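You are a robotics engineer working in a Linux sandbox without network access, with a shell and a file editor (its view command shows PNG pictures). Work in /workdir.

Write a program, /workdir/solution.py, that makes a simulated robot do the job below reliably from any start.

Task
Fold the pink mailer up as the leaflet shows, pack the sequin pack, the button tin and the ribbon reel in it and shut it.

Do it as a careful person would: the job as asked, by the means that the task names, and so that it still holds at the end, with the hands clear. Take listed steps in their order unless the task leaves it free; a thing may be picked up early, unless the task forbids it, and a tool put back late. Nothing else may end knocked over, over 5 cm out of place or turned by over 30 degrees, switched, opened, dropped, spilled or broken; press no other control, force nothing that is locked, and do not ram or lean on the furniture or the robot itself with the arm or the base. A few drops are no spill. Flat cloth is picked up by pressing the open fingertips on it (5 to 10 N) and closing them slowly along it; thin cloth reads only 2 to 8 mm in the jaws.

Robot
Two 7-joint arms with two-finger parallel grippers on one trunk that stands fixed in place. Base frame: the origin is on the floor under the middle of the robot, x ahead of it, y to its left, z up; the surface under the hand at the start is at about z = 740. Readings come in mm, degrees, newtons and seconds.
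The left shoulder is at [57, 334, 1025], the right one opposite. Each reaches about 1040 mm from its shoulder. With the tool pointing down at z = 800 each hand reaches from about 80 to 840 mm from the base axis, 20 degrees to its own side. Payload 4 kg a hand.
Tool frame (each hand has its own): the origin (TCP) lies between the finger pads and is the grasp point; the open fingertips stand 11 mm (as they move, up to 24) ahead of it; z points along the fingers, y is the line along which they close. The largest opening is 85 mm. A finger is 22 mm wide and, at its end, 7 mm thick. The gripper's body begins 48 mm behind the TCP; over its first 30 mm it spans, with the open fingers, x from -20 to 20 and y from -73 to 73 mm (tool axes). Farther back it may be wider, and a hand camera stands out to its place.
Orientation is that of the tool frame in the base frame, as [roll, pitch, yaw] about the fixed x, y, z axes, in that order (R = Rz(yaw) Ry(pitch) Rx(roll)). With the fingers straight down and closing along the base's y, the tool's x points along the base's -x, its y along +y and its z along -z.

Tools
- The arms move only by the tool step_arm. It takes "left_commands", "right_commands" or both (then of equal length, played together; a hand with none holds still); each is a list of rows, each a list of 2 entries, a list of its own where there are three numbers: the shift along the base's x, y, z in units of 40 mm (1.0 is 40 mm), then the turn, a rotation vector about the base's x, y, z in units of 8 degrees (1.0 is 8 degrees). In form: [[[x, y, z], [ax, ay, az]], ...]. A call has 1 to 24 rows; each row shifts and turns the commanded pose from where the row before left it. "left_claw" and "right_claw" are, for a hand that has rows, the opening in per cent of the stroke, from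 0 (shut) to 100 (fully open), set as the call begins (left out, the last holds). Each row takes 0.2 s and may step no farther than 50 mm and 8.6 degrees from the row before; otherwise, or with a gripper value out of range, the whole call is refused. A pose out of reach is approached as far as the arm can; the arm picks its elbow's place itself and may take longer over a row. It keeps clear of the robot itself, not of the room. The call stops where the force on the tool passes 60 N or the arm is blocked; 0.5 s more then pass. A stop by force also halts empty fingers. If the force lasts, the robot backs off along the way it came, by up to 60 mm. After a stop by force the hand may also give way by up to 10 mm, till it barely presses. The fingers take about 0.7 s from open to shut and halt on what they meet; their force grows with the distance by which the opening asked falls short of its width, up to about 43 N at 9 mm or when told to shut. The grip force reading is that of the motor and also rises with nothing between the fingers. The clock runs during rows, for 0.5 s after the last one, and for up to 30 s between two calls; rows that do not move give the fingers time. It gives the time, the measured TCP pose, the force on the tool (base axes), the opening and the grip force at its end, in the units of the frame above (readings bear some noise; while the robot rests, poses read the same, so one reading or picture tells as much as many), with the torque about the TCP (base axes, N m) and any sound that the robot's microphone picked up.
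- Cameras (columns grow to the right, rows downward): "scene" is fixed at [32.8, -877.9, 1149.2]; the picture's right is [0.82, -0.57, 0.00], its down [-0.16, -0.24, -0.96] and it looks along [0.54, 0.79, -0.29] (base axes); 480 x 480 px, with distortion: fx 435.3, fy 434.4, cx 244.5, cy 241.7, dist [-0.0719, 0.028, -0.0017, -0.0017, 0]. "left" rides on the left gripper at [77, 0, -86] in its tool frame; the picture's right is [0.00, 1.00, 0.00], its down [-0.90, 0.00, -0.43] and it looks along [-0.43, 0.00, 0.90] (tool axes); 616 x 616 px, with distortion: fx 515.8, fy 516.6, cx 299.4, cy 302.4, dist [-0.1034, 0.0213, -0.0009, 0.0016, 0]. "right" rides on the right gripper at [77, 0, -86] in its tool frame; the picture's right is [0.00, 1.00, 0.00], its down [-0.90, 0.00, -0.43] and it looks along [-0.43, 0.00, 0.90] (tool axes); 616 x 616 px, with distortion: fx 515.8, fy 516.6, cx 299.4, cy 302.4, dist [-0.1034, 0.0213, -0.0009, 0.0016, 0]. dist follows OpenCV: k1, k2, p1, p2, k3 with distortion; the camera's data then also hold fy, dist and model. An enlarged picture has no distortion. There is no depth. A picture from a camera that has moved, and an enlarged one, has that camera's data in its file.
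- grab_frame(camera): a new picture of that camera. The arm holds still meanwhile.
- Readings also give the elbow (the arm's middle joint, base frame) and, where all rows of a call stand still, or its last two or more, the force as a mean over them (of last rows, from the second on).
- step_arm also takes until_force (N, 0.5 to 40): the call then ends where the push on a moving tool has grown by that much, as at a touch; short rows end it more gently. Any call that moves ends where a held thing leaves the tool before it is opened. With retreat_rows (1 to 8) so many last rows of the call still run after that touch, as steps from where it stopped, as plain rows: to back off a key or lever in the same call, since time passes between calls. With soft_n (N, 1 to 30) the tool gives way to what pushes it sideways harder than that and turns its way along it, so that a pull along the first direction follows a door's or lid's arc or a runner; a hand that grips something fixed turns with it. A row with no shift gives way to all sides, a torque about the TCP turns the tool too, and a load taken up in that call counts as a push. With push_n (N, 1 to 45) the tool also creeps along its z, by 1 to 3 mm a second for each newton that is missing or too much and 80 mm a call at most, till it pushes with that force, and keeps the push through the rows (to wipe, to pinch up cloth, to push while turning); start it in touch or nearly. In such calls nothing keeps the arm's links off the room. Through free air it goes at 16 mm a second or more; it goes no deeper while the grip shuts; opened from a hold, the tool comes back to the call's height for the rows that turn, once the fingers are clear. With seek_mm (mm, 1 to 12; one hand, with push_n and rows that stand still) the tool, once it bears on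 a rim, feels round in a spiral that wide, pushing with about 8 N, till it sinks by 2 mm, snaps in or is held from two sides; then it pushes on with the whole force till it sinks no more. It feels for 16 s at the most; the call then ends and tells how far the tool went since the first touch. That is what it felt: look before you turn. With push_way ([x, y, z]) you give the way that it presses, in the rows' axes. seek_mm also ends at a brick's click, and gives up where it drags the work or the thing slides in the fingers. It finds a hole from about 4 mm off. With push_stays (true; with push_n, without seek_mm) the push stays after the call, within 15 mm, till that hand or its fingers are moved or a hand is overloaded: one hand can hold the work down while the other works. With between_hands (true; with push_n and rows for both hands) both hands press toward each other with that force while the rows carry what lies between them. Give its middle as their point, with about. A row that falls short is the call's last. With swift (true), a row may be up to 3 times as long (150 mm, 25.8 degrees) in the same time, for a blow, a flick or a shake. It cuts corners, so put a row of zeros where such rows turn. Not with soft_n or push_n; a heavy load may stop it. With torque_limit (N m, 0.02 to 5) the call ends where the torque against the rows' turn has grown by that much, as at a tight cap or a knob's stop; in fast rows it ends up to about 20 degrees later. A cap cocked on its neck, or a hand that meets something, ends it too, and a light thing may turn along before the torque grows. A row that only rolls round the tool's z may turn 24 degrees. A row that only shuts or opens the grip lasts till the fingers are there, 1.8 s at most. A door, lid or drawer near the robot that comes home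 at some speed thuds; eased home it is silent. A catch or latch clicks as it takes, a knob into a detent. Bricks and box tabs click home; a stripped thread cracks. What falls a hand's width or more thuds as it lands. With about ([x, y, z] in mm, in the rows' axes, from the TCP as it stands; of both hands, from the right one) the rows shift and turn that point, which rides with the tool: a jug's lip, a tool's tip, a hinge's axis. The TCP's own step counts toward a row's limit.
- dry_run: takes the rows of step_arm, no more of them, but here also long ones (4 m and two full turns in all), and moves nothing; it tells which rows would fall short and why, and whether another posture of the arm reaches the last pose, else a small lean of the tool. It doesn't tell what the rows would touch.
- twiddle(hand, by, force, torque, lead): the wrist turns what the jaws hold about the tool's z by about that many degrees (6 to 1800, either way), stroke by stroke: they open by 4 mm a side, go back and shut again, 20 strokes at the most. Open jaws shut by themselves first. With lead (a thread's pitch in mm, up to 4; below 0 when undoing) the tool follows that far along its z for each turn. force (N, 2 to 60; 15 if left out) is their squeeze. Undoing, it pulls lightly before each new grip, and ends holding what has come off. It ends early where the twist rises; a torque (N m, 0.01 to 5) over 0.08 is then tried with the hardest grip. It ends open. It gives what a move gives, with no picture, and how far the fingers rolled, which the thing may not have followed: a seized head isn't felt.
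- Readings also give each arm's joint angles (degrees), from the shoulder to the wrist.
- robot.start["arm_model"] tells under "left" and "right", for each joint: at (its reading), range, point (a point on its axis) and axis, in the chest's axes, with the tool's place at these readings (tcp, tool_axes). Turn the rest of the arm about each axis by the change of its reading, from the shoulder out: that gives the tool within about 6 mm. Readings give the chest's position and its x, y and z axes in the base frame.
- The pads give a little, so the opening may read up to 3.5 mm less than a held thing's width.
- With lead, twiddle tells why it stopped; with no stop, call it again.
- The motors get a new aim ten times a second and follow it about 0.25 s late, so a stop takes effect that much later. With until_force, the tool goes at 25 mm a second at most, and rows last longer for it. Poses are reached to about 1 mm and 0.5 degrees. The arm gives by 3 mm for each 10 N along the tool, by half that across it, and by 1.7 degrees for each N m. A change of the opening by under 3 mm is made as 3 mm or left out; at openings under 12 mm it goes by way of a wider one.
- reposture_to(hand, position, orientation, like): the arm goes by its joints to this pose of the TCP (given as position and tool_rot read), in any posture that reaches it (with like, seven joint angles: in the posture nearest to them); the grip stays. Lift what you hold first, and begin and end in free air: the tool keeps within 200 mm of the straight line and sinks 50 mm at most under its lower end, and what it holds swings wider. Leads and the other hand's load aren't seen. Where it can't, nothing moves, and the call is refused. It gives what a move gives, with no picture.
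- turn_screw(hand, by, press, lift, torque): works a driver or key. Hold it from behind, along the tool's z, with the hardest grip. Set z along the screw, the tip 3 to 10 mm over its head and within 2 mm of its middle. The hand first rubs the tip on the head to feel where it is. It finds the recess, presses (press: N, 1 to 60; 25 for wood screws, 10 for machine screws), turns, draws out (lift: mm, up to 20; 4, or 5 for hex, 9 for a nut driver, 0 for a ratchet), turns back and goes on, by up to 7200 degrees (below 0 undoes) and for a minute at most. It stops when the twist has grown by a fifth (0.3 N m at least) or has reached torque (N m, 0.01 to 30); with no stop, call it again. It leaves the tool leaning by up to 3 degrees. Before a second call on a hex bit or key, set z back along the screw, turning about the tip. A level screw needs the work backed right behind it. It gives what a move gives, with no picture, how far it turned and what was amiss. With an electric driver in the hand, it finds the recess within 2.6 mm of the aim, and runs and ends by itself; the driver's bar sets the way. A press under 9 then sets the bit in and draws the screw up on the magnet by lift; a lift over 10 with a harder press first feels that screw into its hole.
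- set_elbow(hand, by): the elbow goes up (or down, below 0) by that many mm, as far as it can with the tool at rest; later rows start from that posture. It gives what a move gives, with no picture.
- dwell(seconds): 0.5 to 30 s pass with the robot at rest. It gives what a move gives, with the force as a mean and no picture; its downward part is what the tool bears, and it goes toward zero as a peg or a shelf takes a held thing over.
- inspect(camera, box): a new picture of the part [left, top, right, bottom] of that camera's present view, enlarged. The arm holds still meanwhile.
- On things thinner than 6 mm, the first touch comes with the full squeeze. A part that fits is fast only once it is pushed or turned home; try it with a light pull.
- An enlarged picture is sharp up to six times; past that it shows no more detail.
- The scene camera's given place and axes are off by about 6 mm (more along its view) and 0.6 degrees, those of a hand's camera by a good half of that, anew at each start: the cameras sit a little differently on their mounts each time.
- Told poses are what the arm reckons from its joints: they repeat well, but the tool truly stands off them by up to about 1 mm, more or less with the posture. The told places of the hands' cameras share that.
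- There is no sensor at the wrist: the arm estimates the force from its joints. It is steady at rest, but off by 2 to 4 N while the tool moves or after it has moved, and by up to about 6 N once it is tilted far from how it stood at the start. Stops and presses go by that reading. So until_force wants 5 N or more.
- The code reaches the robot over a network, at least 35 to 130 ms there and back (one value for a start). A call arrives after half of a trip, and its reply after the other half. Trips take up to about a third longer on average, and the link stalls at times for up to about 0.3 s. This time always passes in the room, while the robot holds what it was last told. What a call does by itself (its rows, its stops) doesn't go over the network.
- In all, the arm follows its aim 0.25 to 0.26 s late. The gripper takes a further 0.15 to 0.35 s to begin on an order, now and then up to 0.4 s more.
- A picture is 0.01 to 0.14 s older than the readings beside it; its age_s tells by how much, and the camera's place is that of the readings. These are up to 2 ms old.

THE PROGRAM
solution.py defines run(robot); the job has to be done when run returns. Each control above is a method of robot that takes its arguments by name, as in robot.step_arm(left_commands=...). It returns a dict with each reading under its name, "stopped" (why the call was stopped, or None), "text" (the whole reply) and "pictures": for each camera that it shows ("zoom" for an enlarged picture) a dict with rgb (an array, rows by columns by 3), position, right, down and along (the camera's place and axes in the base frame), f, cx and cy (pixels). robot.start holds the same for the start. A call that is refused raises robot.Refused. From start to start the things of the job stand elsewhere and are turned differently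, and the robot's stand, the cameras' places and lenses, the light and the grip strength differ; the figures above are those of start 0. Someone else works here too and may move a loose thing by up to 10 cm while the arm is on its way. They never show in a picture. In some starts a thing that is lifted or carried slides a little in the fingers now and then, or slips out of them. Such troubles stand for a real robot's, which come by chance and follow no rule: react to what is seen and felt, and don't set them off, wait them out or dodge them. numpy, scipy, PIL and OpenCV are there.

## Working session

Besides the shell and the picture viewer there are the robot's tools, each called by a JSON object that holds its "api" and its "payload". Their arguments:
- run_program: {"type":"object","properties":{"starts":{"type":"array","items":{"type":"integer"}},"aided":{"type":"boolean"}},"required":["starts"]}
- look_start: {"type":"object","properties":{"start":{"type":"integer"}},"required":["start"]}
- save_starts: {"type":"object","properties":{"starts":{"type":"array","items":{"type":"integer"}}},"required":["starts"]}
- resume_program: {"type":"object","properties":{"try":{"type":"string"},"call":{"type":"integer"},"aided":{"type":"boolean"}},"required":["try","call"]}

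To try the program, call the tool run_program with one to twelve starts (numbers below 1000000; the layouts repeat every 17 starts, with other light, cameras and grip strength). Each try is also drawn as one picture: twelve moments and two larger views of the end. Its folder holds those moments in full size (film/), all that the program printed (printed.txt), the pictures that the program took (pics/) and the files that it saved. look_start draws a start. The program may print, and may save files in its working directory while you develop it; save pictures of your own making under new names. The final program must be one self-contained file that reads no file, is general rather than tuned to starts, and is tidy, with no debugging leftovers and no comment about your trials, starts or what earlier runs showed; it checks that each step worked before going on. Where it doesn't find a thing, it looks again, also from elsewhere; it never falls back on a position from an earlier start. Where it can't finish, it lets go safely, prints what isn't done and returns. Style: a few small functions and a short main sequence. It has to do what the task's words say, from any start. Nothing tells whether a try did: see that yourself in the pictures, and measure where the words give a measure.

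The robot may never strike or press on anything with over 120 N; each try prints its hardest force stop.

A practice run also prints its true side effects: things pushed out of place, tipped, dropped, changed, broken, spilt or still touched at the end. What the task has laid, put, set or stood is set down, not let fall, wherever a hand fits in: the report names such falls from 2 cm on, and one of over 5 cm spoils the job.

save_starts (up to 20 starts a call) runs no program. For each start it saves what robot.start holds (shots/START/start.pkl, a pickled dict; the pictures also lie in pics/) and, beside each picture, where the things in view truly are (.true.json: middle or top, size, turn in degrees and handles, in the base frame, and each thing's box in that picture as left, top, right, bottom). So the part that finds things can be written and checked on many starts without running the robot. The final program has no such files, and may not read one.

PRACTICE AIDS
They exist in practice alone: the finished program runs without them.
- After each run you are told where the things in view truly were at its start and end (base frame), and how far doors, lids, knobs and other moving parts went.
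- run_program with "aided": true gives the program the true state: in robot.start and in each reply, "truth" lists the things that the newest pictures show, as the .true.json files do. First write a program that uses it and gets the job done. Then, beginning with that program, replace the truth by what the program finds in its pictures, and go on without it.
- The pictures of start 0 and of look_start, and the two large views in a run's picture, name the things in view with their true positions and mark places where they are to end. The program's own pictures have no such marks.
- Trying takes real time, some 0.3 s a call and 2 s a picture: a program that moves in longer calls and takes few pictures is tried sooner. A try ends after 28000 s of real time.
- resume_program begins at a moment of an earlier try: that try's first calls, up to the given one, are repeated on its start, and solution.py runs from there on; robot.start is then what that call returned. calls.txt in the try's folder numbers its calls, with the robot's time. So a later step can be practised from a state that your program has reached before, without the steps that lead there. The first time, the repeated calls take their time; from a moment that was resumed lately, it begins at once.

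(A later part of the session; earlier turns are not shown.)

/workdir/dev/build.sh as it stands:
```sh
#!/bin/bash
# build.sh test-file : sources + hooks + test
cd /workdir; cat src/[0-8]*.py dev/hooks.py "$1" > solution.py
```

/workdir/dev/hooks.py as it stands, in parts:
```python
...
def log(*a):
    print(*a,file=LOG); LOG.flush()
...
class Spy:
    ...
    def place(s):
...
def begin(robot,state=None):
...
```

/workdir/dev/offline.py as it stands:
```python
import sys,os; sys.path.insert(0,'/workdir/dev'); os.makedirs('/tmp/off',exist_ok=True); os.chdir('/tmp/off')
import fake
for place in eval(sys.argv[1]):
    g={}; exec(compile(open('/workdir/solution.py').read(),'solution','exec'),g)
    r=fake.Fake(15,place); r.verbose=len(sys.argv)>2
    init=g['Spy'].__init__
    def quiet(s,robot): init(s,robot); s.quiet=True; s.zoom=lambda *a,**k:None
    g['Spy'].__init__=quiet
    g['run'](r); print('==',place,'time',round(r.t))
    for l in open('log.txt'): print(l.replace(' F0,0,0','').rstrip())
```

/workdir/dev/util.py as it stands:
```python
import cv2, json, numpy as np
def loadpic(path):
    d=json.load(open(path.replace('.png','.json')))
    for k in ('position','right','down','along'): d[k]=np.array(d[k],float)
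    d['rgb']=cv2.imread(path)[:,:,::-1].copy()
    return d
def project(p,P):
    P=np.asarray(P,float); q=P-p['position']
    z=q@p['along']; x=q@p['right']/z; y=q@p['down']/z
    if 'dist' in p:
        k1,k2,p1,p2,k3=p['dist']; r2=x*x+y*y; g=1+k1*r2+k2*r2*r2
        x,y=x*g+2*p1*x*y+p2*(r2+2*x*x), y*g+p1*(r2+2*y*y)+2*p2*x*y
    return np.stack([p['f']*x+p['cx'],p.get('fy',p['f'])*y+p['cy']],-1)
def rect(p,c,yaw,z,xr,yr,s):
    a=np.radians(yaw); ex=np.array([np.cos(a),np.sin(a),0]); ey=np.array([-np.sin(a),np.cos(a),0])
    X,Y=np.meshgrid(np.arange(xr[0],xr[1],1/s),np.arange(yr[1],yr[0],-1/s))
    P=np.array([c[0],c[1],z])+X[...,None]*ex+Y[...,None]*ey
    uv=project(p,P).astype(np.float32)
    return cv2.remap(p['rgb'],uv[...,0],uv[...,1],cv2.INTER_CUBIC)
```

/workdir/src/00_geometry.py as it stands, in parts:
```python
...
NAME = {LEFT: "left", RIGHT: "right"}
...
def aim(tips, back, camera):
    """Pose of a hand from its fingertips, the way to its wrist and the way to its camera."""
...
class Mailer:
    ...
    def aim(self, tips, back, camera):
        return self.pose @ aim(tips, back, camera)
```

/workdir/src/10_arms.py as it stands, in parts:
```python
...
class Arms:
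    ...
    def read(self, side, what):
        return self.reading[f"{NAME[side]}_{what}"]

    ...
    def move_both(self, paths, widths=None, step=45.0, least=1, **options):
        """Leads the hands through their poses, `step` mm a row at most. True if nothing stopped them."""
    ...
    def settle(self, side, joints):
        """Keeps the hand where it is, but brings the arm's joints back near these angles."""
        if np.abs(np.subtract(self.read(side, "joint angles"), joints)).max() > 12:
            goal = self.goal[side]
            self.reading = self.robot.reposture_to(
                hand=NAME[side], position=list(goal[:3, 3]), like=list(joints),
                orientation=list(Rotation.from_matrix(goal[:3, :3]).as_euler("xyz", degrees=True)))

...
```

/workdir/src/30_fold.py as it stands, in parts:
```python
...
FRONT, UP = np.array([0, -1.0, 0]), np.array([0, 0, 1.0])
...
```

View /workdir/dev/a.png

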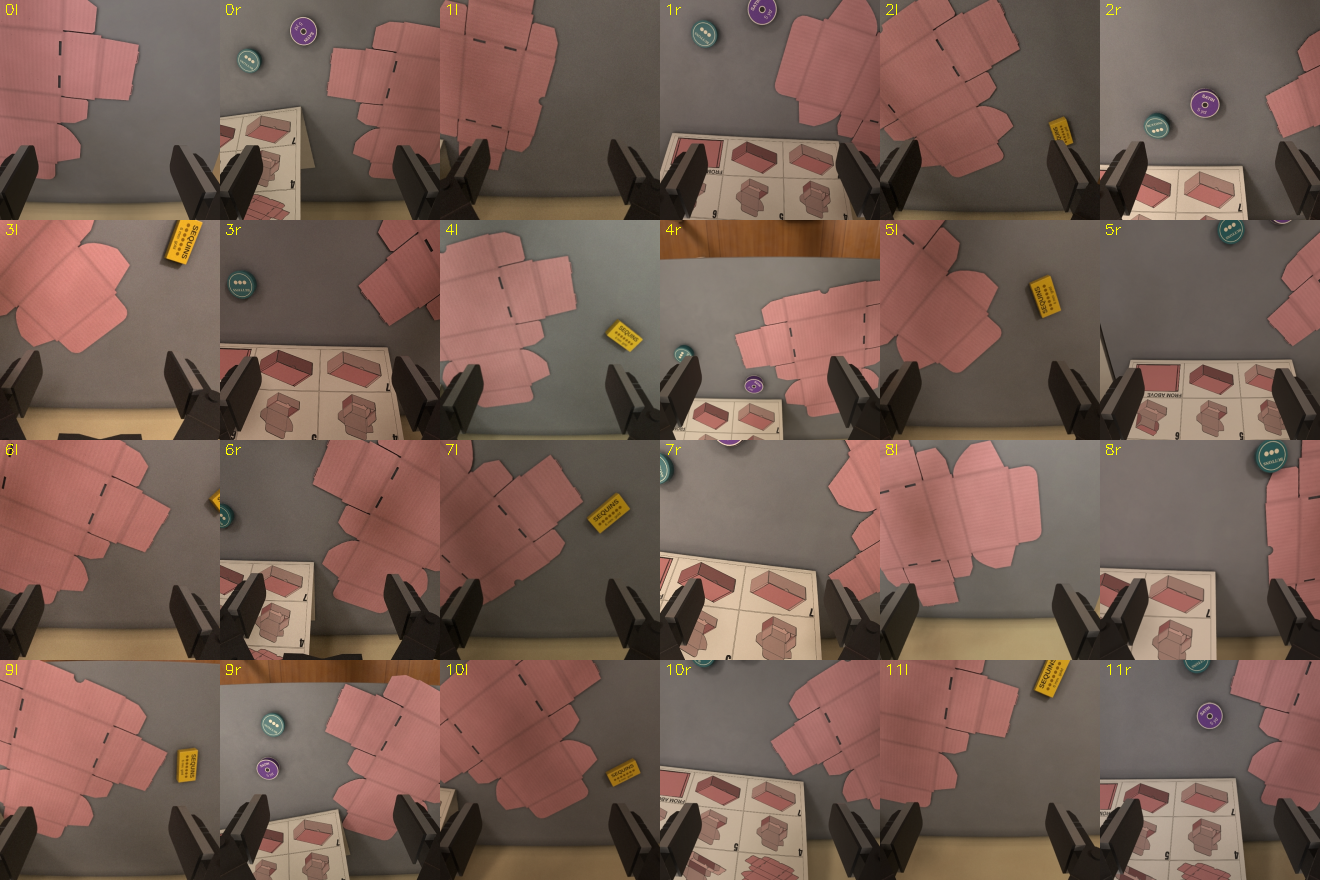

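```bash
cd /workdir && python3 dev/layouts.py
```

```text
1 [770.0, -274.0, 873.0] [420.0, 193.0, 265.0] -93.0
3 [715.0, -311.0, 873.0] [420.0, 193.0, 265.0] -92.0
5 [817.0, -388.0, 873.0] [420.0, 193.0, 265.0] -90.0
7 [750.0, -406.0, 873.0] [420.0, 193.0, 265.0] -98.0
8 [725.0, -396.0, 873.0] [420.0, 193.0, 265.0] -92.0
10 [704.0, -387.0, 873.0] [420.0, 193.0, 265.0] -97.0
11 [726.0, -382.0, 873.0] [420.0, 193.0, 265.0] -89.0
14 [787.0, -248.0, 873.0] [420.0, 193.0, 265.0] -98.0
16 [747.0, -305.0, 873.0] [420.0, 193.0, 265.0] -100.0
```

View /workdir/dev/a.png

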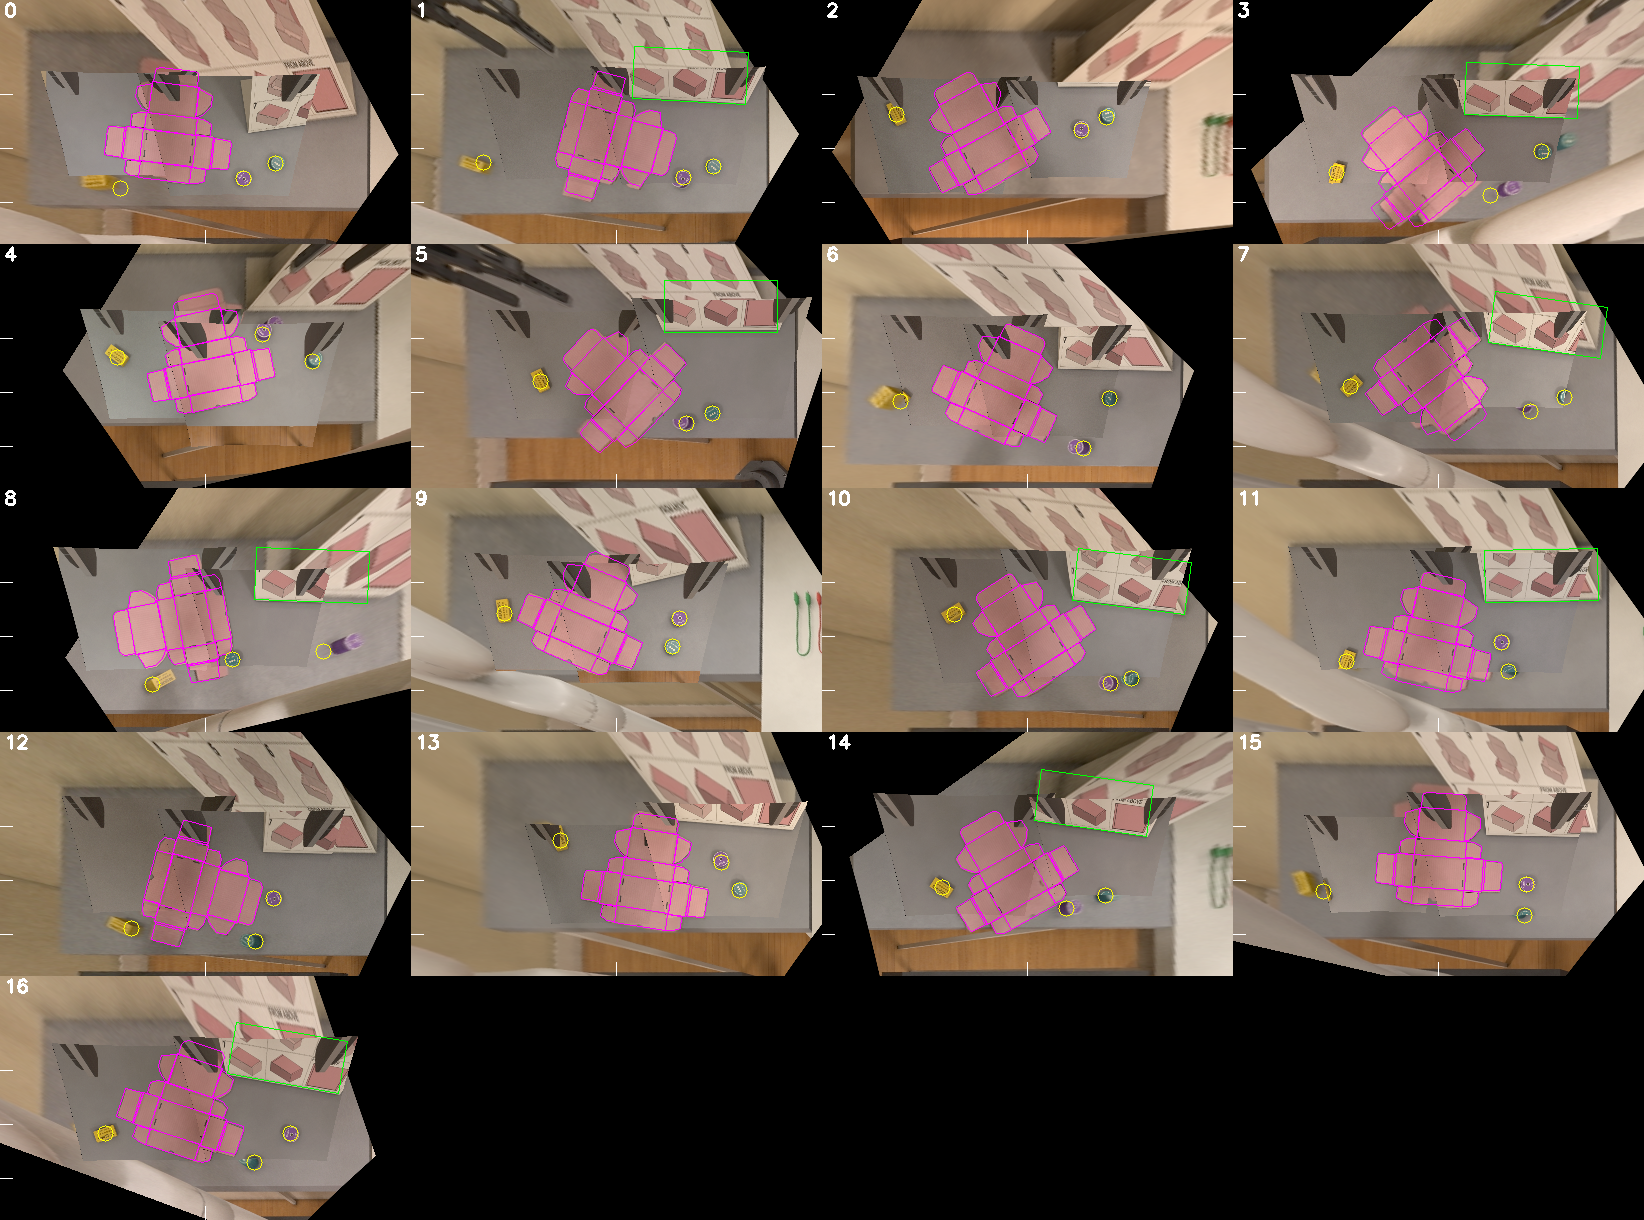

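```bash
cd /workdir && cat > dev/t5.py <<'EOF'
look=true_look
def run(robot):
    import pickle
    spy,arms,box=begin(robot)
    AWAY=np.array([1.0,0,0]); out=[]
    sets=[lambda s:aim((390,-s*165,1130),(0,-s*0.1,1),-AWAY), lambda s:aim((520,-s*330,1170),(0,-s*0.47,1),UP), lambda s:aim((500,40-s*200,990),(0,-s*1.0,1),UP)]
    for k,f in enumerate(sets):
        arms.move_both({s:[f(s)] for s in NAME},{s:85 for s in NAME})
        if not spy.truth: continue
        for s in NAME:
            r=spy.grab_frame(camera=NAME[s]); out.append(dict(side=s,k=k,pic=r['pictures'][NAME[s]],reading={k:v for k,v in r.items() if k not in('pictures','truth')}))
    for s in NAME: log(arms.read(s,'joint angles'))
    if spy.truth: pickle.dump(dict(views=out,truth=spy.truth,place=spy.place()),open('survey.pkl','wb'))
EOF
dev/build.sh dev/t5.py && python3 dev/offline.py "[(510,120,-90)]" v | cut -c1-200; python3 - <<'EOF'
import pickle
for s in range(17):
    d=pickle.load(open(f'/workdir/shots/{s}/start.pkl','rb'))
    print(s,*[ [round(v) for v in d[k]] for k in('left_position','left_tool_rot','left_joint angles','right_position','right_tool_rot','right_joint angles')])
EOF
```

```text
== (510, 120, -90) time 6
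1 run t2 l(-45,-120,390) w85.0 r(285,-120,390) w85.0   q [-21  10 -53  82   3  89 149] [-34  19 -78  82  14  90 138]
2 run t4 l(-210,10,430) w85.0 r(450,10,430) w85.0   q [-32  26 -30  56 -13 102  92] [-41  31 -52  56  -1 101  84]
3 run t6 l(-120,-10,250) w85.0 r(280,-10,250) w85.0   q [-40  33 -35  95 -28  67 112] [-43  40 -58  98 -15  54  93]
[-40.2  33.4 -35.2  94.9 -28.3  67.1 112.1]
[-42.9  39.6 -57.6  97.9 -15.1  53.7  92.6]
0 [516, 313, 1000] [180, 0, -180] [-36, 38, -67, 86, 35, 80, 147] [450, -95, 1056] [180, 0, 180] [15, 22, -24, 79, 9, 80, 141]
1 [504, 203, 1022] [180, 0, -180] [-16, 31, -52, 82, 24, 79, 143] [489, -238, 1041] [180, 0, -180] [-24, 28, -56, 84, 23, 81, 147]
2 [455, 297, 1040] [-180, 0, -180] [-42, 27, -71, 91, 26, 80, 149] [507, -195, 975] [-180, 0, -180] [-14, 34, -50, 87, 27, 72, 140]
3 [489, 237, 1016] [180, 0, -180] [-9, 22, -30, 88, 11, 73, 157] [493, -228, 996] [-180, 0, 180] [-23, 32, -59, 88, 28, 75, 141]
4 [522, 151, 1017] [-180, 0, -180] [2, 31, -33, 76, 16, 78, 146] [424, -178, 1065] [180, 0, 180] [-12, 17, -47, 89, 12, 80, 145]
5 [518, 163, 1016] [180, 0, -180] [-4, 32, -41, 77, 21, 79, 143] [524, -398, 1052] [-180, 0, -180] [27, 29, 59, 79, -25, 85, -149]
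6 [494, 226, 1021] [-180, 0, -180] [-8, 23, -32, 86, 12, 75, 155] [453, -81, 1025] [180, 0, 180] [14, 25, -28, 82, 12, 76, 137]
7 [506, 198, 1018] [-180, 0, 180] [-7, 27, -37, 82, 16, 76, 149] [558, -287, 973] [-180, 0, 180] [-28, 43, -63, 80, 38, 80, 145]
8 [499, 215, 1060] [180, 0, 180] [-15, 27, -48, 78, 20, 84, 148] [504, -202, 977] [180, 0, -180] [-15, 33, -50, 87, 26, 72, 141]
9 [493, 229, 1041] [180, 0, 180] [-12, 24, -38, 83, 15, 78, 154] [451, -91, 1054] [180, 0, -180] [18, 22, -20, 79, 7, 80, 142]
10 [454, 78, 1070] [180, 0, -180] [21, 23, -18, 75, 7, 84, 142] [476, -263, 1076] [180, 0, 180] [-35, 31, -74, 82, 30, 89, 142]
11 [502, 209, 1059] [-180, 0, -180] [-3, 23, -28, 78, 11, 82, 155] [487, -242, 1055] [180, 0, 180] [-28, 31, -66, 82, 28, 85, 143]
12 [505, 202, 1038] [-180, 0, 180] [-9, 27, -40, 80, 17, 80, 149] [424, -178, 1068] [180, 0, 180] [-18, 20, -56, 88, 16, 81, 141]
13 [456, 56, 984] [180, 0, 180] [20, 28, -22, 83, 11, 71, 136] [484, -398, 1035] [-180, 0, 180] [29, 23, 56, 89, -20, 78, -151]
14 [494, 225, 1057] [180, 0, 180] [-15, 25, -45, 80, 18, 82, 151] [559, -285, 980] [180, 0, 180] [-27, 43, -62, 79, 37, 80, 146]
15 [496, 220, 974] [-180, 0, -180] [-15, 29, -44, 90, 21, 69, 147] [491, -234, 1062] [180, 0, -180] [-27, 32, -68, 80, 29, 87, 141]
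16 [489, 238, 1041] [-180, 0, 180] [-3, 20, -22, 85, 8, 77, 161] [492, -230, 1063] [-180, 0, -180] [-26, 32, -68, 80, 30, 87, 140]
```

```bash
cd /workdir && python3 - <<'EOF'
s=open('dev/t5.py').read()
s=s.replace("        if not spy.truth: continue\n","        if k==0:\n            for s in NAME: arms.settle(s,(-30,18,-62,82,10,89,143))\n        if not spy.truth: continue\n")
open('dev/t5.py','w').write(s)
EOF
dev/build.sh dev/t5.py
```

```text
(no output)
```

{"api": "run_program", "payload": {"starts": [0,1,4,5,7,8,11,12,13,15], "aided": true}}

```text
start 0: the program ran to its end; ended at 11 s after 11 calls; force stops 0; side effects: none; picture: runs/027_start0/film.png
truly, at the start (base frame, mm): pink mailer middle [502.0, 138.0, 741.0], turned -97.0 degrees; sequin pack middle [353.0, 312.0, 748.0], turned 96.0 degrees; pink mailer inside top [506.0, 138.0, 743.0], turned -97.0 degrees; button tin middle [445.0, -260.0, 748.0], turned -128.0 degrees; ribbon reel middle [389.0, -141.0, 748.0], turned -46.0 degrees; pink mailer left wall top middle [522.0, 302.0, 741.0], turned to 0.0 degrees (shut 90.0, open 0.0); pink mailer left inner wall middle [526.0, 336.0, 741.0], turned to 0.0 degrees (shut 90.0, open 0.0); pink mailer left outer wall middle [518.0, 267.0, 741.0], turned to -0.0 degrees (shut 90.0, open 0.0); pink mailer left front ear middle [428.0, 269.0, 741.0], turned to -0.0 degrees (shut 90.0, open 0.0); pink mailer left back ear middle [605.0, 248.0, 741.0], turned to 0.0 degrees (shut 90.0, open 0.0); pink mailer right inner wall middle [478.0, -60.0, 741.0], turned to 0.0 degrees (shut 90.0, open 0.0); pink mailer right wall top middle [482.0, -26.0, 741.0], turned to 0.0 degrees (shut 90.0, open 0.0); pink mailer front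 wall middle [413.0, 149.0, 741.0], turned to 0.0 degrees (shut 90.0, open 0.0); pink mailer left lid wing middle [694.0, 226.0, 741.0], turned to 0.0 degrees (shut 90.0, open 0.0); pink mailer back wall middle [592.0, 127.0, 741.0], turned to -0.0 degrees (shut 90.0, open 0.0); pink mailer right outer wall middle [487.0, 9.0, 741.0], turned to -0.0 degrees (shut 90.0, open 0.0)
truly, at the end (base frame, mm): pink mailer middle [502.0, 138.0, 741.0], turned -97.0 degrees; sequin pack middle [353.0, 312.0, 748.0], turned 96.0 degrees; pink mailer inside top [506.0, 138.0, 743.0], turned -97.0 degrees; button tin middle [445.0, -260.0, 748.0], turned -128.0 degrees; ribbon reel middle [389.0, -141.0, 748.0], turned -46.0 degrees; pink mailer left outer wall middle [518.0, 267.0, 741.0], turned to -0.0 degrees (shut 90.0, open 0.0); pink mailer left wall top middle [522.0, 302.0, 741.0], turned to 0.0 degrees (shut 90.0, open 0.0); pink mailer left front ear middle [428.0, 269.0, 741.0], turned to -0.0 degrees (shut 90.0, open 0.0); pink mailer left inner wall middle [526.0, 336.0, 741.0], turned to 0.0 degrees (shut 90.0, open 0.0); pink mailer left back ear middle [605.0, 248.0, 741.0], turned to 0.0 degrees (shut 90.0, open 0.0); pink mailer right inner wall middle [478.0, -60.0, 741.0], turned to 0.0 degrees (shut 90.0, open 0.0); pink mailer front wall middle [413.0, 149.0, 741.0], turned to 0.0 degrees (shut 90.0, open 0.0); pink mailer right wall top middle [482.0, -26.0, 741.0], turned to 0.0 degrees (shut 90.0, open 0.0); pink mailer back wall middle [592.0, 127.0, 741.0], turned to -0.0 degrees (shut 90.0, open 0.0); leaflet middle [679.0, -352.0, 873.0], turned -82.0 degrees; pink mailer right outer wall middle [487.0, 9.0, 741.0], turned to -0.0 degrees (shut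 90.0, open 0.0)
truly, parts that move: pink mailer left wall top turns from 90 (shut) to 0 (open) degrees: 0 at the start, 0 to 0 on the way, 0 at the end; pink mailer left inner wall turns from 90 (shut) to 0 (open) degrees: 0 at the start, 0 to 0 on the way, 0 at the end; pink mailer left outer wall turns from 90 (shut) to 0 (open) degrees: -0 at the start, -0 to -0 on the way, -0 at the end; pink mailer left front ear turns from 90 (shut) to 0 (open) degrees: -0 at the start, -0 to -0 on the way, -0 at the end; pink mailer left back ear turns from 90 (shut) to 0 (open) degrees: 0 at the start, 0 to 0 on the way, 0 at the end; pink mailer right inner wall turns from 90 (shut) to 0 (open) degrees: 0 at the start, 0 to 0 on the way, 0 at the end; pink mailer right wall top turns from 90 (shut) to 0 (open) degrees: 0 at the start, 0 to 0 on the way, 0 at the end; pink mailer front wall turns from 90 (shut) to 0 (open) degrees: 0 at the start, 0 to 0 on the way, 0 at the end

start 1: the program ran to its end; ended at 6 s after 9 calls; force stops 0; side effects: none; picture: runs/027_start1/film.png
truly, at the start (base frame, mm): pink mailer middle [551.0, 77.0, 741.0], turned 165.0 degrees; sequin pack middle [450.0, 492.0, 748.0], turned -110.0 degrees; pink mailer inside top [550.0, 73.0, 743.0], turned 165.0 degrees; button tin middle [433.0, -359.0, 748.0], turned -130.0 degrees; ribbon reel middle [392.0, -248.0, 748.0], turned 143.0 degrees; pink mailer right front ear middle [456.0, 194.0, 741.0], turned to -0.0 degrees (shut 90.0, open 0.0); pink mailer front wall middle [574.0, 164.0, 741.0], turned to 0.0 degrees (shut 90.0, open 0.0); pink mailer tuck flap middle [483.0, -179.0, 741.0], turned to -0.0 degrees (shut 90.0, open 0.0); pink mailer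 right outer wall middle [425.0, 110.0, 741.0], turned to -0.0 degrees (shut 90.0, open 0.0); pink mailer right wall top middle [391.0, 119.0, 741.0], turned to 0.0 degrees (shut 90.0, open 0.0); pink mailer right inner wall middle [358.0, 128.0, 741.0], turned to 0.0 degrees (shut 90.0, open 0.0); pink mailer lid middle [505.0, -96.0, 741.0], turned to -0.0 degrees (shut 90.0, open 0.0); pink mailer left lid wing middle [612.0, -125.0, 741.0], turned to 0.0 degrees (shut 90.0, open 0.0); pink mailer left front ear middle [691.0, 132.0, 741.0], turned to -0.0 degrees (shut 90.0, open 0.0); pink mailer right back ear middle [411.0, 22.0, 741.0], turned to 0.0 degrees (shut 90.0, open 0.0); leaflet middle [770.0, -274.0, 873.0], turned -93.0 degrees
truly, at the end (base frame, mm): pink mailer middle [551.0, 77.0, 741.0], turned 165.0 degrees; sequin pack middle [450.0, 492.0, 748.0], turned -110.0 degrees; pink mailer inside top [550.0, 73.0, 743.0], turned 165.0 degrees; button tin middle [433.0, -359.0, 748.0], turned -130.0 degrees; ribbon reel middle [392.0, -248.0, 748.0], turned 143.0 degrees; pink mailer tuck flap middle [483.0, -179.0, 741.0], turned to -0.0 degrees (shut 90.0, open 0.0); pink mailer right front ear middle [456.0, 194.0, 741.0], turned to -0.0 degrees (shut 90.0, open 0.0); pink mailer lid middle [505.0, -96.0, 741.0], turned to -0.0 degrees (shut 90.0, open 0.0); pink mailer front wall middle [574.0, 164.0, 741.0], turned to 0.0 degrees (shut 90.0, open 0.0); pink mailer left lid wing middle [612.0, -125.0, 741.0], turned to 0.0 degrees (shut 90.0, open 0.0); pink mailer right lid wing middle [398.0, -69.0, 741.0], turned to 0.0 degrees (shut 90.0, open 0.0); pink mailer right outer wall middle [425.0, 110.0, 741.0], turned to -0.0 degrees (shut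 90.0, open 0.0); pink mailer back wall middle [528.0, -10.0, 741.0], turned to -0.0 degrees (shut 90.0, open 0.0); pink mailer right wall top middle [391.0, 119.0, 741.0], turned to 0.0 degrees (shut 90.0, open 0.0); pink mailer right inner wall middle [358.0, 128.0, 741.0], turned to 0.0 degrees (shut 90.0, open 0.0); pink mailer left back ear middle [645.0, -40.0, 741.0], turned to 0.0 degrees (shut 90.0, open 0.0)
truly, parts that move: pink mailer right front ear turns from 90 (shut) to 0 (open) degrees: -0 at the start, -0 to -0 on the way, -0 at the end; pink mailer front wall turns from 90 (shut) to 0 (open) degrees: 0 at the start, 0 to 0 on the way, 0 at the end; pink mailer tuck flap turns from 90 (shut) to 0 (open) degrees: -0 at the start, -0 to -0 on the way, -0 at the end; pink mailer right outer wall turns from 90 (shut) to 0 (open) degrees: -0 at the start, -0 to -0 on the way, -0 at the end; pink mailer right wall top turns from 90 (shut) to 0 (open) degrees: 0 at the start, 0 to 0 on the way, 0 at the end; pink mailer right inner wall turns from 90 (shut) to 0 (open) degrees: 0 at the start, 0 to 0 on the way, 0 at the end; pink mailer lid turns from 90 (shut) to 0 (open) degrees: -0 at the start, -0 to -0 on the way, -0 at the end; pink mailer left lid wing turns from 90 (shut) to 0 (open) degrees: 0 at the start, 0 to 0 on the way, 0 at the end

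start 4: the program ran to its end; ended at 11 s after 11 calls; force stops 0; side effects: none; picture: runs/027_start4/film.png
truly, at the start (base frame, mm): pink mailer middle [565.0, -21.0, 741.0], turned -78.0 degrees; sequin pack middle [630.0, 325.0, 748.0], turned 54.0 degrees; pink mailer inside top [569.0, -20.0, 743.0], turned -78.0 degrees; button tin middle [616.0, -397.0, 748.0], turned -35.0 degrees; ribbon reel middle [716.0, -214.0, 748.0], turned 41.0 degrees; pink mailer left wall top middle [531.0, 140.0, 741.0], turned to 0.0 degrees (shut 90.0, open 0.0); pink mailer left inner wall middle [523.0, 174.0, 741.0], turned to 0.0 degrees (shut 90.0, open 0.0); pink mailer left outer wall middle [538.0, 106.0, 741.0], turned to -0.0 degrees (shut 90.0, open 0.0); pink mailer left front ear middle [452.0, 79.0, 741.0], turned to -0.0 degrees (shut 90.0, open 0.0); pink mailer left back ear middle [627.0, 116.0, 741.0], turned to 0.0 degrees (shut 90.0, open 0.0); pink mailer right front ear middle [503.0, -158.0, 741.0], turned to -0.0 degrees (shut 90.0, open 0.0); pink mailer front wall middle [476.0, -40.0, 741.0], turned to 0.0 degrees (shut 90.0, open 0.0); pink mailer left lid wing middle [718.0, 124.0, 741.0], turned to 0.0 degrees (shut 90.0, open 0.0); pink mailer back wall middle [653.0, -2.0, 741.0], turned to -0.0 degrees (shut 90.0, open 0.0); pink mailer right outer wall middle [592.0, -148.0, 741.0], turned to -0.0 degrees (shut 90.0, open 0.0); pink mailer right wall top middle [599.0, -182.0, 741.0], turned to 0.0 degrees (shut 90.0, open 0.0)
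truly, at the end (base frame, mm): pink mailer middle [565.0, -21.0, 741.0], turned -78.0 degrees; sequin pack middle [630.0, 325.0, 748.0], turned 54.0 degrees; pink mailer inside top [569.0, -20.0, 743.0], turned -78.0 degrees; button tin middle [616.0, -397.0, 748.0], turned -35.0 degrees; ribbon reel middle [716.0, -214.0, 748.0], turned 41.0 degrees; pink mailer right front ear middle [503.0, -158.0, 741.0], turned to -0.0 degrees (shut 90.0, open 0.0); pink mailer left inner wall middle [523.0, 174.0, 741.0], turned to 0.0 degrees (shut 90.0, open 0.0); pink mailer right outer wall middle [592.0, -148.0, 741.0], turned to -0.0 degrees (shut 90.0, open 0.0); pink mailer right wall top middle [599.0, -182.0, 741.0], turned to 0.0 degrees (shut 90.0, open 0.0); pink mailer left wall top middle [531.0, 140.0, 741.0], turned to 0.0 degrees (shut 90.0, open 0.0); pink mailer right inner wall middle [606.0, -216.0, 741.0], turned to 0.0 degrees (shut 90.0, open 0.0); pink mailer front wall middle [476.0, -40.0, 741.0], turned to 0.0 degrees (shut 90.0, open 0.0); pink mailer left outer wall middle [538.0, 106.0, 741.0], turned to -0.0 degrees (shut 90.0, open 0.0); pink mailer left front ear middle [452.0, 79.0, 741.0], turned to -0.0 degrees (shut 90.0, open 0.0); pink mailer right back ear middle [677.0, -121.0, 741.0], turned to 0.0 degrees (shut 90.0, open 0.0); pink mailer left back ear middle [627.0, 116.0, 741.0], turned to 0.0 degrees (shut 90.0, open 0.0)
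truly, parts that move: pink mailer left wall top turns from 90 (shut) to 0 (open) degrees: 0 at the start, 0 to 0 on the way, 0 at the end; pink mailer left inner wall turns from 90 (shut) to 0 (open) degrees: 0 at the start, 0 to 0 on the way, 0 at the end; pink mailer left outer wall turns from 90 (shut) to 0 (open) degrees: -0 at the start, -0 to -0 on the way, -0 at the end; pink mailer left front ear turns from 90 (shut) to 0 (open) degrees: -0 at the start, -0 to -0 on the way, -0 at the end; pink mailer left back ear turns from 90 (shut) to 0 (open) degrees: 0 at the start, 0 to 0 on the way, 0 at the end; pink mailer right front ear turns from 90 (shut) to 0 (open) degrees: -0 at the start, -0 to -0 on the way, -0 at the end; pink mailer front wall turns from 90 (shut) to 0 (open) degrees: 0 at the start, 0 to 0 on the way, 0 at the end; pink mailer left lid wing turns from 90 (shut) to 0 (open) degrees: 0 at the start, 0 to 0 on the way, 0 at the end

start 5: the program ran to its end; ended at 26 s after 11 calls; force stops 0; side effects: none; picture: runs/027_start5/film.png
truly, at the start (base frame, mm): pink mailer middle [478.0, -63.0, 741.0], turned -44.0 degrees; sequin pack middle [541.0, 281.0, 748.0], turned -155.0 degrees; pink mailer inside top [481.0, -60.0, 743.0], turned -44.0 degrees; button tin middle [423.0, -355.0, 748.0], turned -60.0 degrees; ribbon reel middle [384.0, -262.0, 748.0], turned 114.0 degrees; pink mailer left lid wing middle [524.0, 143.0, 741.0], turned to 0.0 degrees (shut 90.0, open 0.0); pink mailer left back ear middle [453.0, 85.0, 741.0], turned to 0.0 degrees (shut 90.0, open 0.0); pink mailer lid middle [603.0, 66.0, 741.0], turned to -0.0 degrees (shut 90.0, open 0.0); pink mailer tuck flap middle [662.0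, 127.0, 741.0], turned to -0.0 degrees (shut 90.0, open 0.0); pink mailer back wall middle [541.0, 2.0, 741.0], turned to -0.0 degrees (shut 90.0, open 0.0); pink mailer left outer wall middle [385.0, 27.0, 741.0], turned to -0.0 degrees (shut 90.0, open 0.0); pink mailer left wall top middle [359.0, 52.0, 741.0], turned to 0.0 degrees (shut 90.0, open 0.0); pink mailer left inner wall middle [335.0, 75.0, 741.0], turned to 0.0 degrees (shut 90.0, open 0.0); pink mailer right front ear middle [503.0, -211.0, 741.0], turned to -0.0 degrees (shut 90.0, open 0.0); pink mailer right lid wing middle [683.0, -10.0, 741.0], turned to 0.0 degrees (shut 90.0, open 0.0); leaflet middle [817.0, -388.0, 873.0], turned -90.0 degrees
truly, at the end (base frame, mm): pink mailer middle [478.0, -63.0, 741.0], turned -44.0 degrees; sequin pack middle [541.0, 281.0, 748.0], turned -155.0 degrees; pink mailer inside top [481.0, -60.0, 743.0], turned -44.0 degrees; button tin middle [423.0, -355.0, 748.0], turned -60.0 degrees; ribbon reel middle [384.0, -262.0, 748.0], turned 114.0 degrees; pink mailer right front ear middle [503.0, -211.0, 741.0], turned to -0.0 degrees (shut 90.0, open 0.0); pink mailer right outer wall middle [571.0, -153.0, 741.0], turned to -0.0 degrees (shut 90.0, open 0.0); pink mailer front wall middle [415.0, -128.0, 741.0], turned to 0.0 degrees (shut 90.0, open 0.0); pink mailer right wall top middle [597.0, -178.0, 741.0], turned to 0.0 degrees (shut 90.0, open 0.0); pink mailer left lid wing middle [524.0, 143.0, 741.0], turned to 0.0 degrees (shut 90.0, open 0.0); pink mailer right inner wall middle [621.0, -201.0, 741.0], turned to 0.0 degrees (shut 90.0, open 0.0); pink mailer right back ear middle [627.0, -83.0, 741.0], turned to 0.0 degrees (shut 90.0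, open 0.0); pink mailer left back ear middle [453.0, 85.0, 741.0], turned to 0.0 degrees (shut 90.0, open 0.0); pink mailer back wall middle [541.0, 2.0, 741.0], turned to -0.0 degrees (shut 90.0, open 0.0); pink mailer tuck flap middle [662.0, 127.0, 741.0], turned to -0.0 degrees (shut 90.0, open 0.0); pink mailer lid middle [603.0, 66.0, 741.0], turned to -0.0 degrees (shut 90.0, open 0.0)
truly, parts that move: pink mailer left lid wing turns from 90 (shut) to 0 (open) degrees: 0 at the start, 0 to 0 on the way, 0 at the end; pink mailer left back ear turns from 90 (shut) to 0 (open) degrees: 0 at the start, 0 to 0 on the way, 0 at the end; pink mailer lid turns from 90 (shut) to 0 (open) degrees: -0 at the start, -0 to -0 on the way, -0 at the end; pink mailer tuck flap turns from 90 (shut) to 0 (open) degrees: -0 at the start, -0 to -0 on the way, -0 at the end; pink mailer back wall turns from 90 (shut) to 0 (open) degrees: -0 at the start, -0 to -0 on the way, -0 at the end; pink mailer left outer wall turns from 90 (shut) to 0 (open) degrees: -0 at the start, -0 to -0 on the way, -0 at the end; pink mailer left wall top turns from 90 (shut) to 0 (open) degrees: 0 at the start, 0 to 0 on the way, 0 at the end; pink mailer left inner wall turns from 90 (shut) to 0 (open) degrees: 0 at the start, 0 to 0 on the way, 0 at the end

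start 7: the program ran to its end; ended at 10 s after 11 calls; force stops 0; side effects: none; picture: runs/027_start7/film.png
truly, at the start (base frame, mm): pink mailer middle [597.0, 58.0, 741.0], turned 128.0 degrees; sequin pack middle [522.0, 323.0, 748.0], turned 134.0 degrees; pink mailer inside top [594.0, 55.0, 743.0], turned 128.0 degrees; button tin middle [483.0, -467.0, 748.0], turned 8.0 degrees; ribbon reel middle [429.0, -342.0, 748.0], turned 82.0 degrees; leaflet middle [750.0, -406.0, 873.0], turned -98.0 degrees; pink mailer right wall top middle [496.0, 188.0, 741.0], turned to 0.0 degrees (shut 90.0, open 0.0); pink mailer left lid wing middle [521.0, -140.0, 741.0], turned to 0.0 degrees (shut 90.0, open 0.0); pink mailer right inner wall middle [476.0, 216.0, 741.0], turned to 0.0 degrees (shut 90.0, open 0.0); pink mailer right outer wall middle [518.0, 161.0, 741.0], turned to -0.0 degrees (shut 90.0, open 0.0); pink mailer right front ear middle [594.0, 208.0, 741.0], turned to -0.0 degrees (shut 90.0, open 0.0); pink mailer right back ear middle [452.0, 99.0, 741.0], turned to 0.0 degrees (shut 90.0, open 0.0); pink mailer left back ear middle [600.0, -93.0, 741.0], turned to 0.0 degrees (shut 90.0, open 0.0); pink mailer front wall middle [668.0, 113.0, 741.0], turned to 0.0 degrees (shut 90.0, open 0.0); pink mailer left inner wall middle [718.0, -100.0, 741.0], turned to 0.0 degrees (shut 90.0, open 0.0); pink mailer back wall middle [525.0, 2.0, 741.0], turned to -0.0 degrees (shut 90.0, open 0.0)
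truly, at the end (base frame, mm): pink mailer middle [597.0, 58.0, 741.0], turned 128.0 degrees; sequin pack middle [522.0, 323.0, 748.0], turned 134.0 degrees; pink mailer inside top [594.0, 55.0, 743.0], turned 128.0 degrees; button tin middle [483.0, -467.0, 748.0], turned 8.0 degrees; ribbon reel middle [429.0, -342.0, 748.0], turned 82.0 degrees; pink mailer left lid wing middle [521.0, -140.0, 741.0], turned to 0.0 degrees (shut 90.0, open 0.0); pink mailer right inner wall middle [476.0, 216.0, 741.0], turned to 0.0 degrees (shut 90.0, open 0.0); pink mailer right wall top middle [496.0, 188.0, 741.0], turned to 0.0 degrees (shut 90.0, open 0.0); pink mailer right outer wall middle [518.0, 161.0, 741.0], turned to -0.0 degrees (shut 90.0, open 0.0); pink mailer right front ear middle [594.0, 208.0, 741.0], turned to -0.0 degrees (shut 90.0, open 0.0); pink mailer lid middle [455.0, -52.0, 741.0], turned to -0.0 degrees (shut 90.0, open 0.0); pink mailer left back ear middle [600.0, -93.0, 741.0], turned to 0.0 degrees (shut 90.0, open 0.0); pink mailer tuck flap middle [387.0, -104.0, 741.0], turned to -0.0 degrees (shut 90.0, open 0.0); pink mailer right back ear middle [452.0, 99.0, 741.0], turned to 0.0 degrees (shut 90.0, open 0.0); pink mailer back wall middle [525.0, 2.0, 741.0], turned to -0.0 degrees (shut 90.0, open 0.0); pink mailer left outer wall middle [676.0, -45.0, 741.0], turned to -0.0 degrees (shut 90.0, open 0.0)
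truly, parts that move: pink mailer right wall top turns from 90 (shut) to 0 (open) degrees: 0 at the start, 0 to 0 on the way, 0 at the end; pink mailer left lid wing turns from 90 (shut) to 0 (open) degrees: 0 at the start, 0 to 0 on the way, 0 at the end; pink mailer right inner wall turns from 90 (shut) to 0 (open) degrees: 0 at the start, 0 to 0 on the way, 0 at the end; pink mailer right outer wall turns from 90 (shut) to 0 (open) degrees: -0 at the start, -0 to -0 on the way, -0 at the end; pink mailer right front ear turns from 90 (shut) to 0 (open) degrees: -0 at the start, -0 to -0 on the way, -0 at the end; pink mailer right back ear turns from 90 (shut) to 0 (open) degrees: 0 at the start, 0 to 0 on the way, 0 at the end; pink mailer left back ear turns from 90 (shut) to 0 (open) degrees: 0 at the start, 0 to 0 on the way, 0 at the end; pink mailer front wall turns from 90 (shut) to 0 (open) degrees: 0 at the start, 0 to 0 on the way, 0 at the end

start 8: the program ran to its end; ended at 7 s after 9 calls; force stops 0; side effects: none; picture: runs/027_start8/film.png
truly, at the start (base frame, mm): pink mailer middle [564.0, 41.0, 741.0], turned 11.0 degrees; sequin pack middle [321.0, 197.0, 748.0], turned 119.0 degrees; pink mailer inside top [563.0, 45.0, 743.0], turned 11.0 degrees; button tin middle [415.0, -100.0, 748.0], turned -74.0 degrees; ribbon reel middle [446.0, -438.0, 748.0], turned -155.0 degrees; pink mailer left front ear middle [462.0, -69.0, 741.0], turned to -0.0 degrees (shut 90.0, open 0.0); pink mailer front wall middle [581.0, -47.0, 741.0], turned to 0.0 degrees (shut 90.0, open 0.0); pink mailer lid middle [530.0, 217.0, 741.0], turned to -0.0 degrees (shut 90.0, open 0.0); leaflet middle [725.0, -396.0, 873.0],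 turned -92.0 degrees; pink mailer left outer wall middle [436.0, 17.0, 741.0], turned to -0.0 degrees (shut 90.0, open 0.0); pink mailer left lid wing middle [421.0, 197.0, 741.0], turned to 0.0 degrees (shut 90.0, open 0.0); pink mailer tuck flap middle [514.0, 301.0, 741.0], turned to -0.0 degrees (shut 90.0, open 0.0); pink mailer left wall top middle [402.0, 10.0, 741.0], turned to 0.0 degrees (shut 90.0, open 0.0); pink mailer back wall middle [547.0, 130.0, 741.0], turned to -0.0 degrees (shut 90.0, open 0.0); pink mailer left inner wall middle [368.0, 4.0, 741.0], turned to 0.0 degrees (shut 90.0, open 0.0); pink mailer left back ear middle [428.0, 106.0, 741.0], turned to 0.0 degrees (shut 90.0, open 0.0)
truly, at the end (base frame, mm): pink mailer middle [564.0, 41.0, 741.0], turned 11.0 degrees; sequin pack middle [321.0, 197.0, 748.0], turned 119.0 degrees; pink mailer inside top [563.0, 45.0, 743.0], turned 11.0 degrees; button tin middle [415.0, -100.0, 748.0], turned -74.0 degrees; ribbon reel middle [446.0, -438.0, 748.0], turned -155.0 degrees; pink mailer lid middle [530.0, 217.0, 741.0], turned to -0.0 degrees (shut 90.0, open 0.0); pink mailer tuck flap middle [514.0, 301.0, 741.0], turned to -0.0 degrees (shut 90.0, open 0.0); pink mailer left lid wing middle [421.0, 197.0, 741.0], turned to 0.0 degrees (shut 90.0, open 0.0); pink mailer left front ear middle [462.0, -69.0, 741.0], turned to -0.0 degrees (shut 90.0, open 0.0); pink mailer back wall middle [547.0, 130.0, 741.0], turned to -0.0 degrees (shut 90.0, open 0.0); pink mailer right lid wing middle [638.0, 239.0, 741.0], turned to 0.0 degrees (shut 90.0, open 0.0); pink mailer front wall middle [581.0, -47.0, 741.0], turned to 0.0 degrees (shut 90.0, open 0.0); pink mailer left back ear middle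 [428.0, 106.0, 741.0], turned to 0.0 degrees (shut 90.0, open 0.0); pink mailer right back ear middle [666.0, 152.0, 741.0], turned to 0.0 degrees (shut 90.0, open 0.0); pink mailer left outer wall middle [436.0, 17.0, 741.0], turned to -0.0 degrees (shut 90.0, open 0.0); pink mailer left wall top middle [402.0, 10.0, 741.0], turned to 0.0 degrees (shut 90.0, open 0.0)
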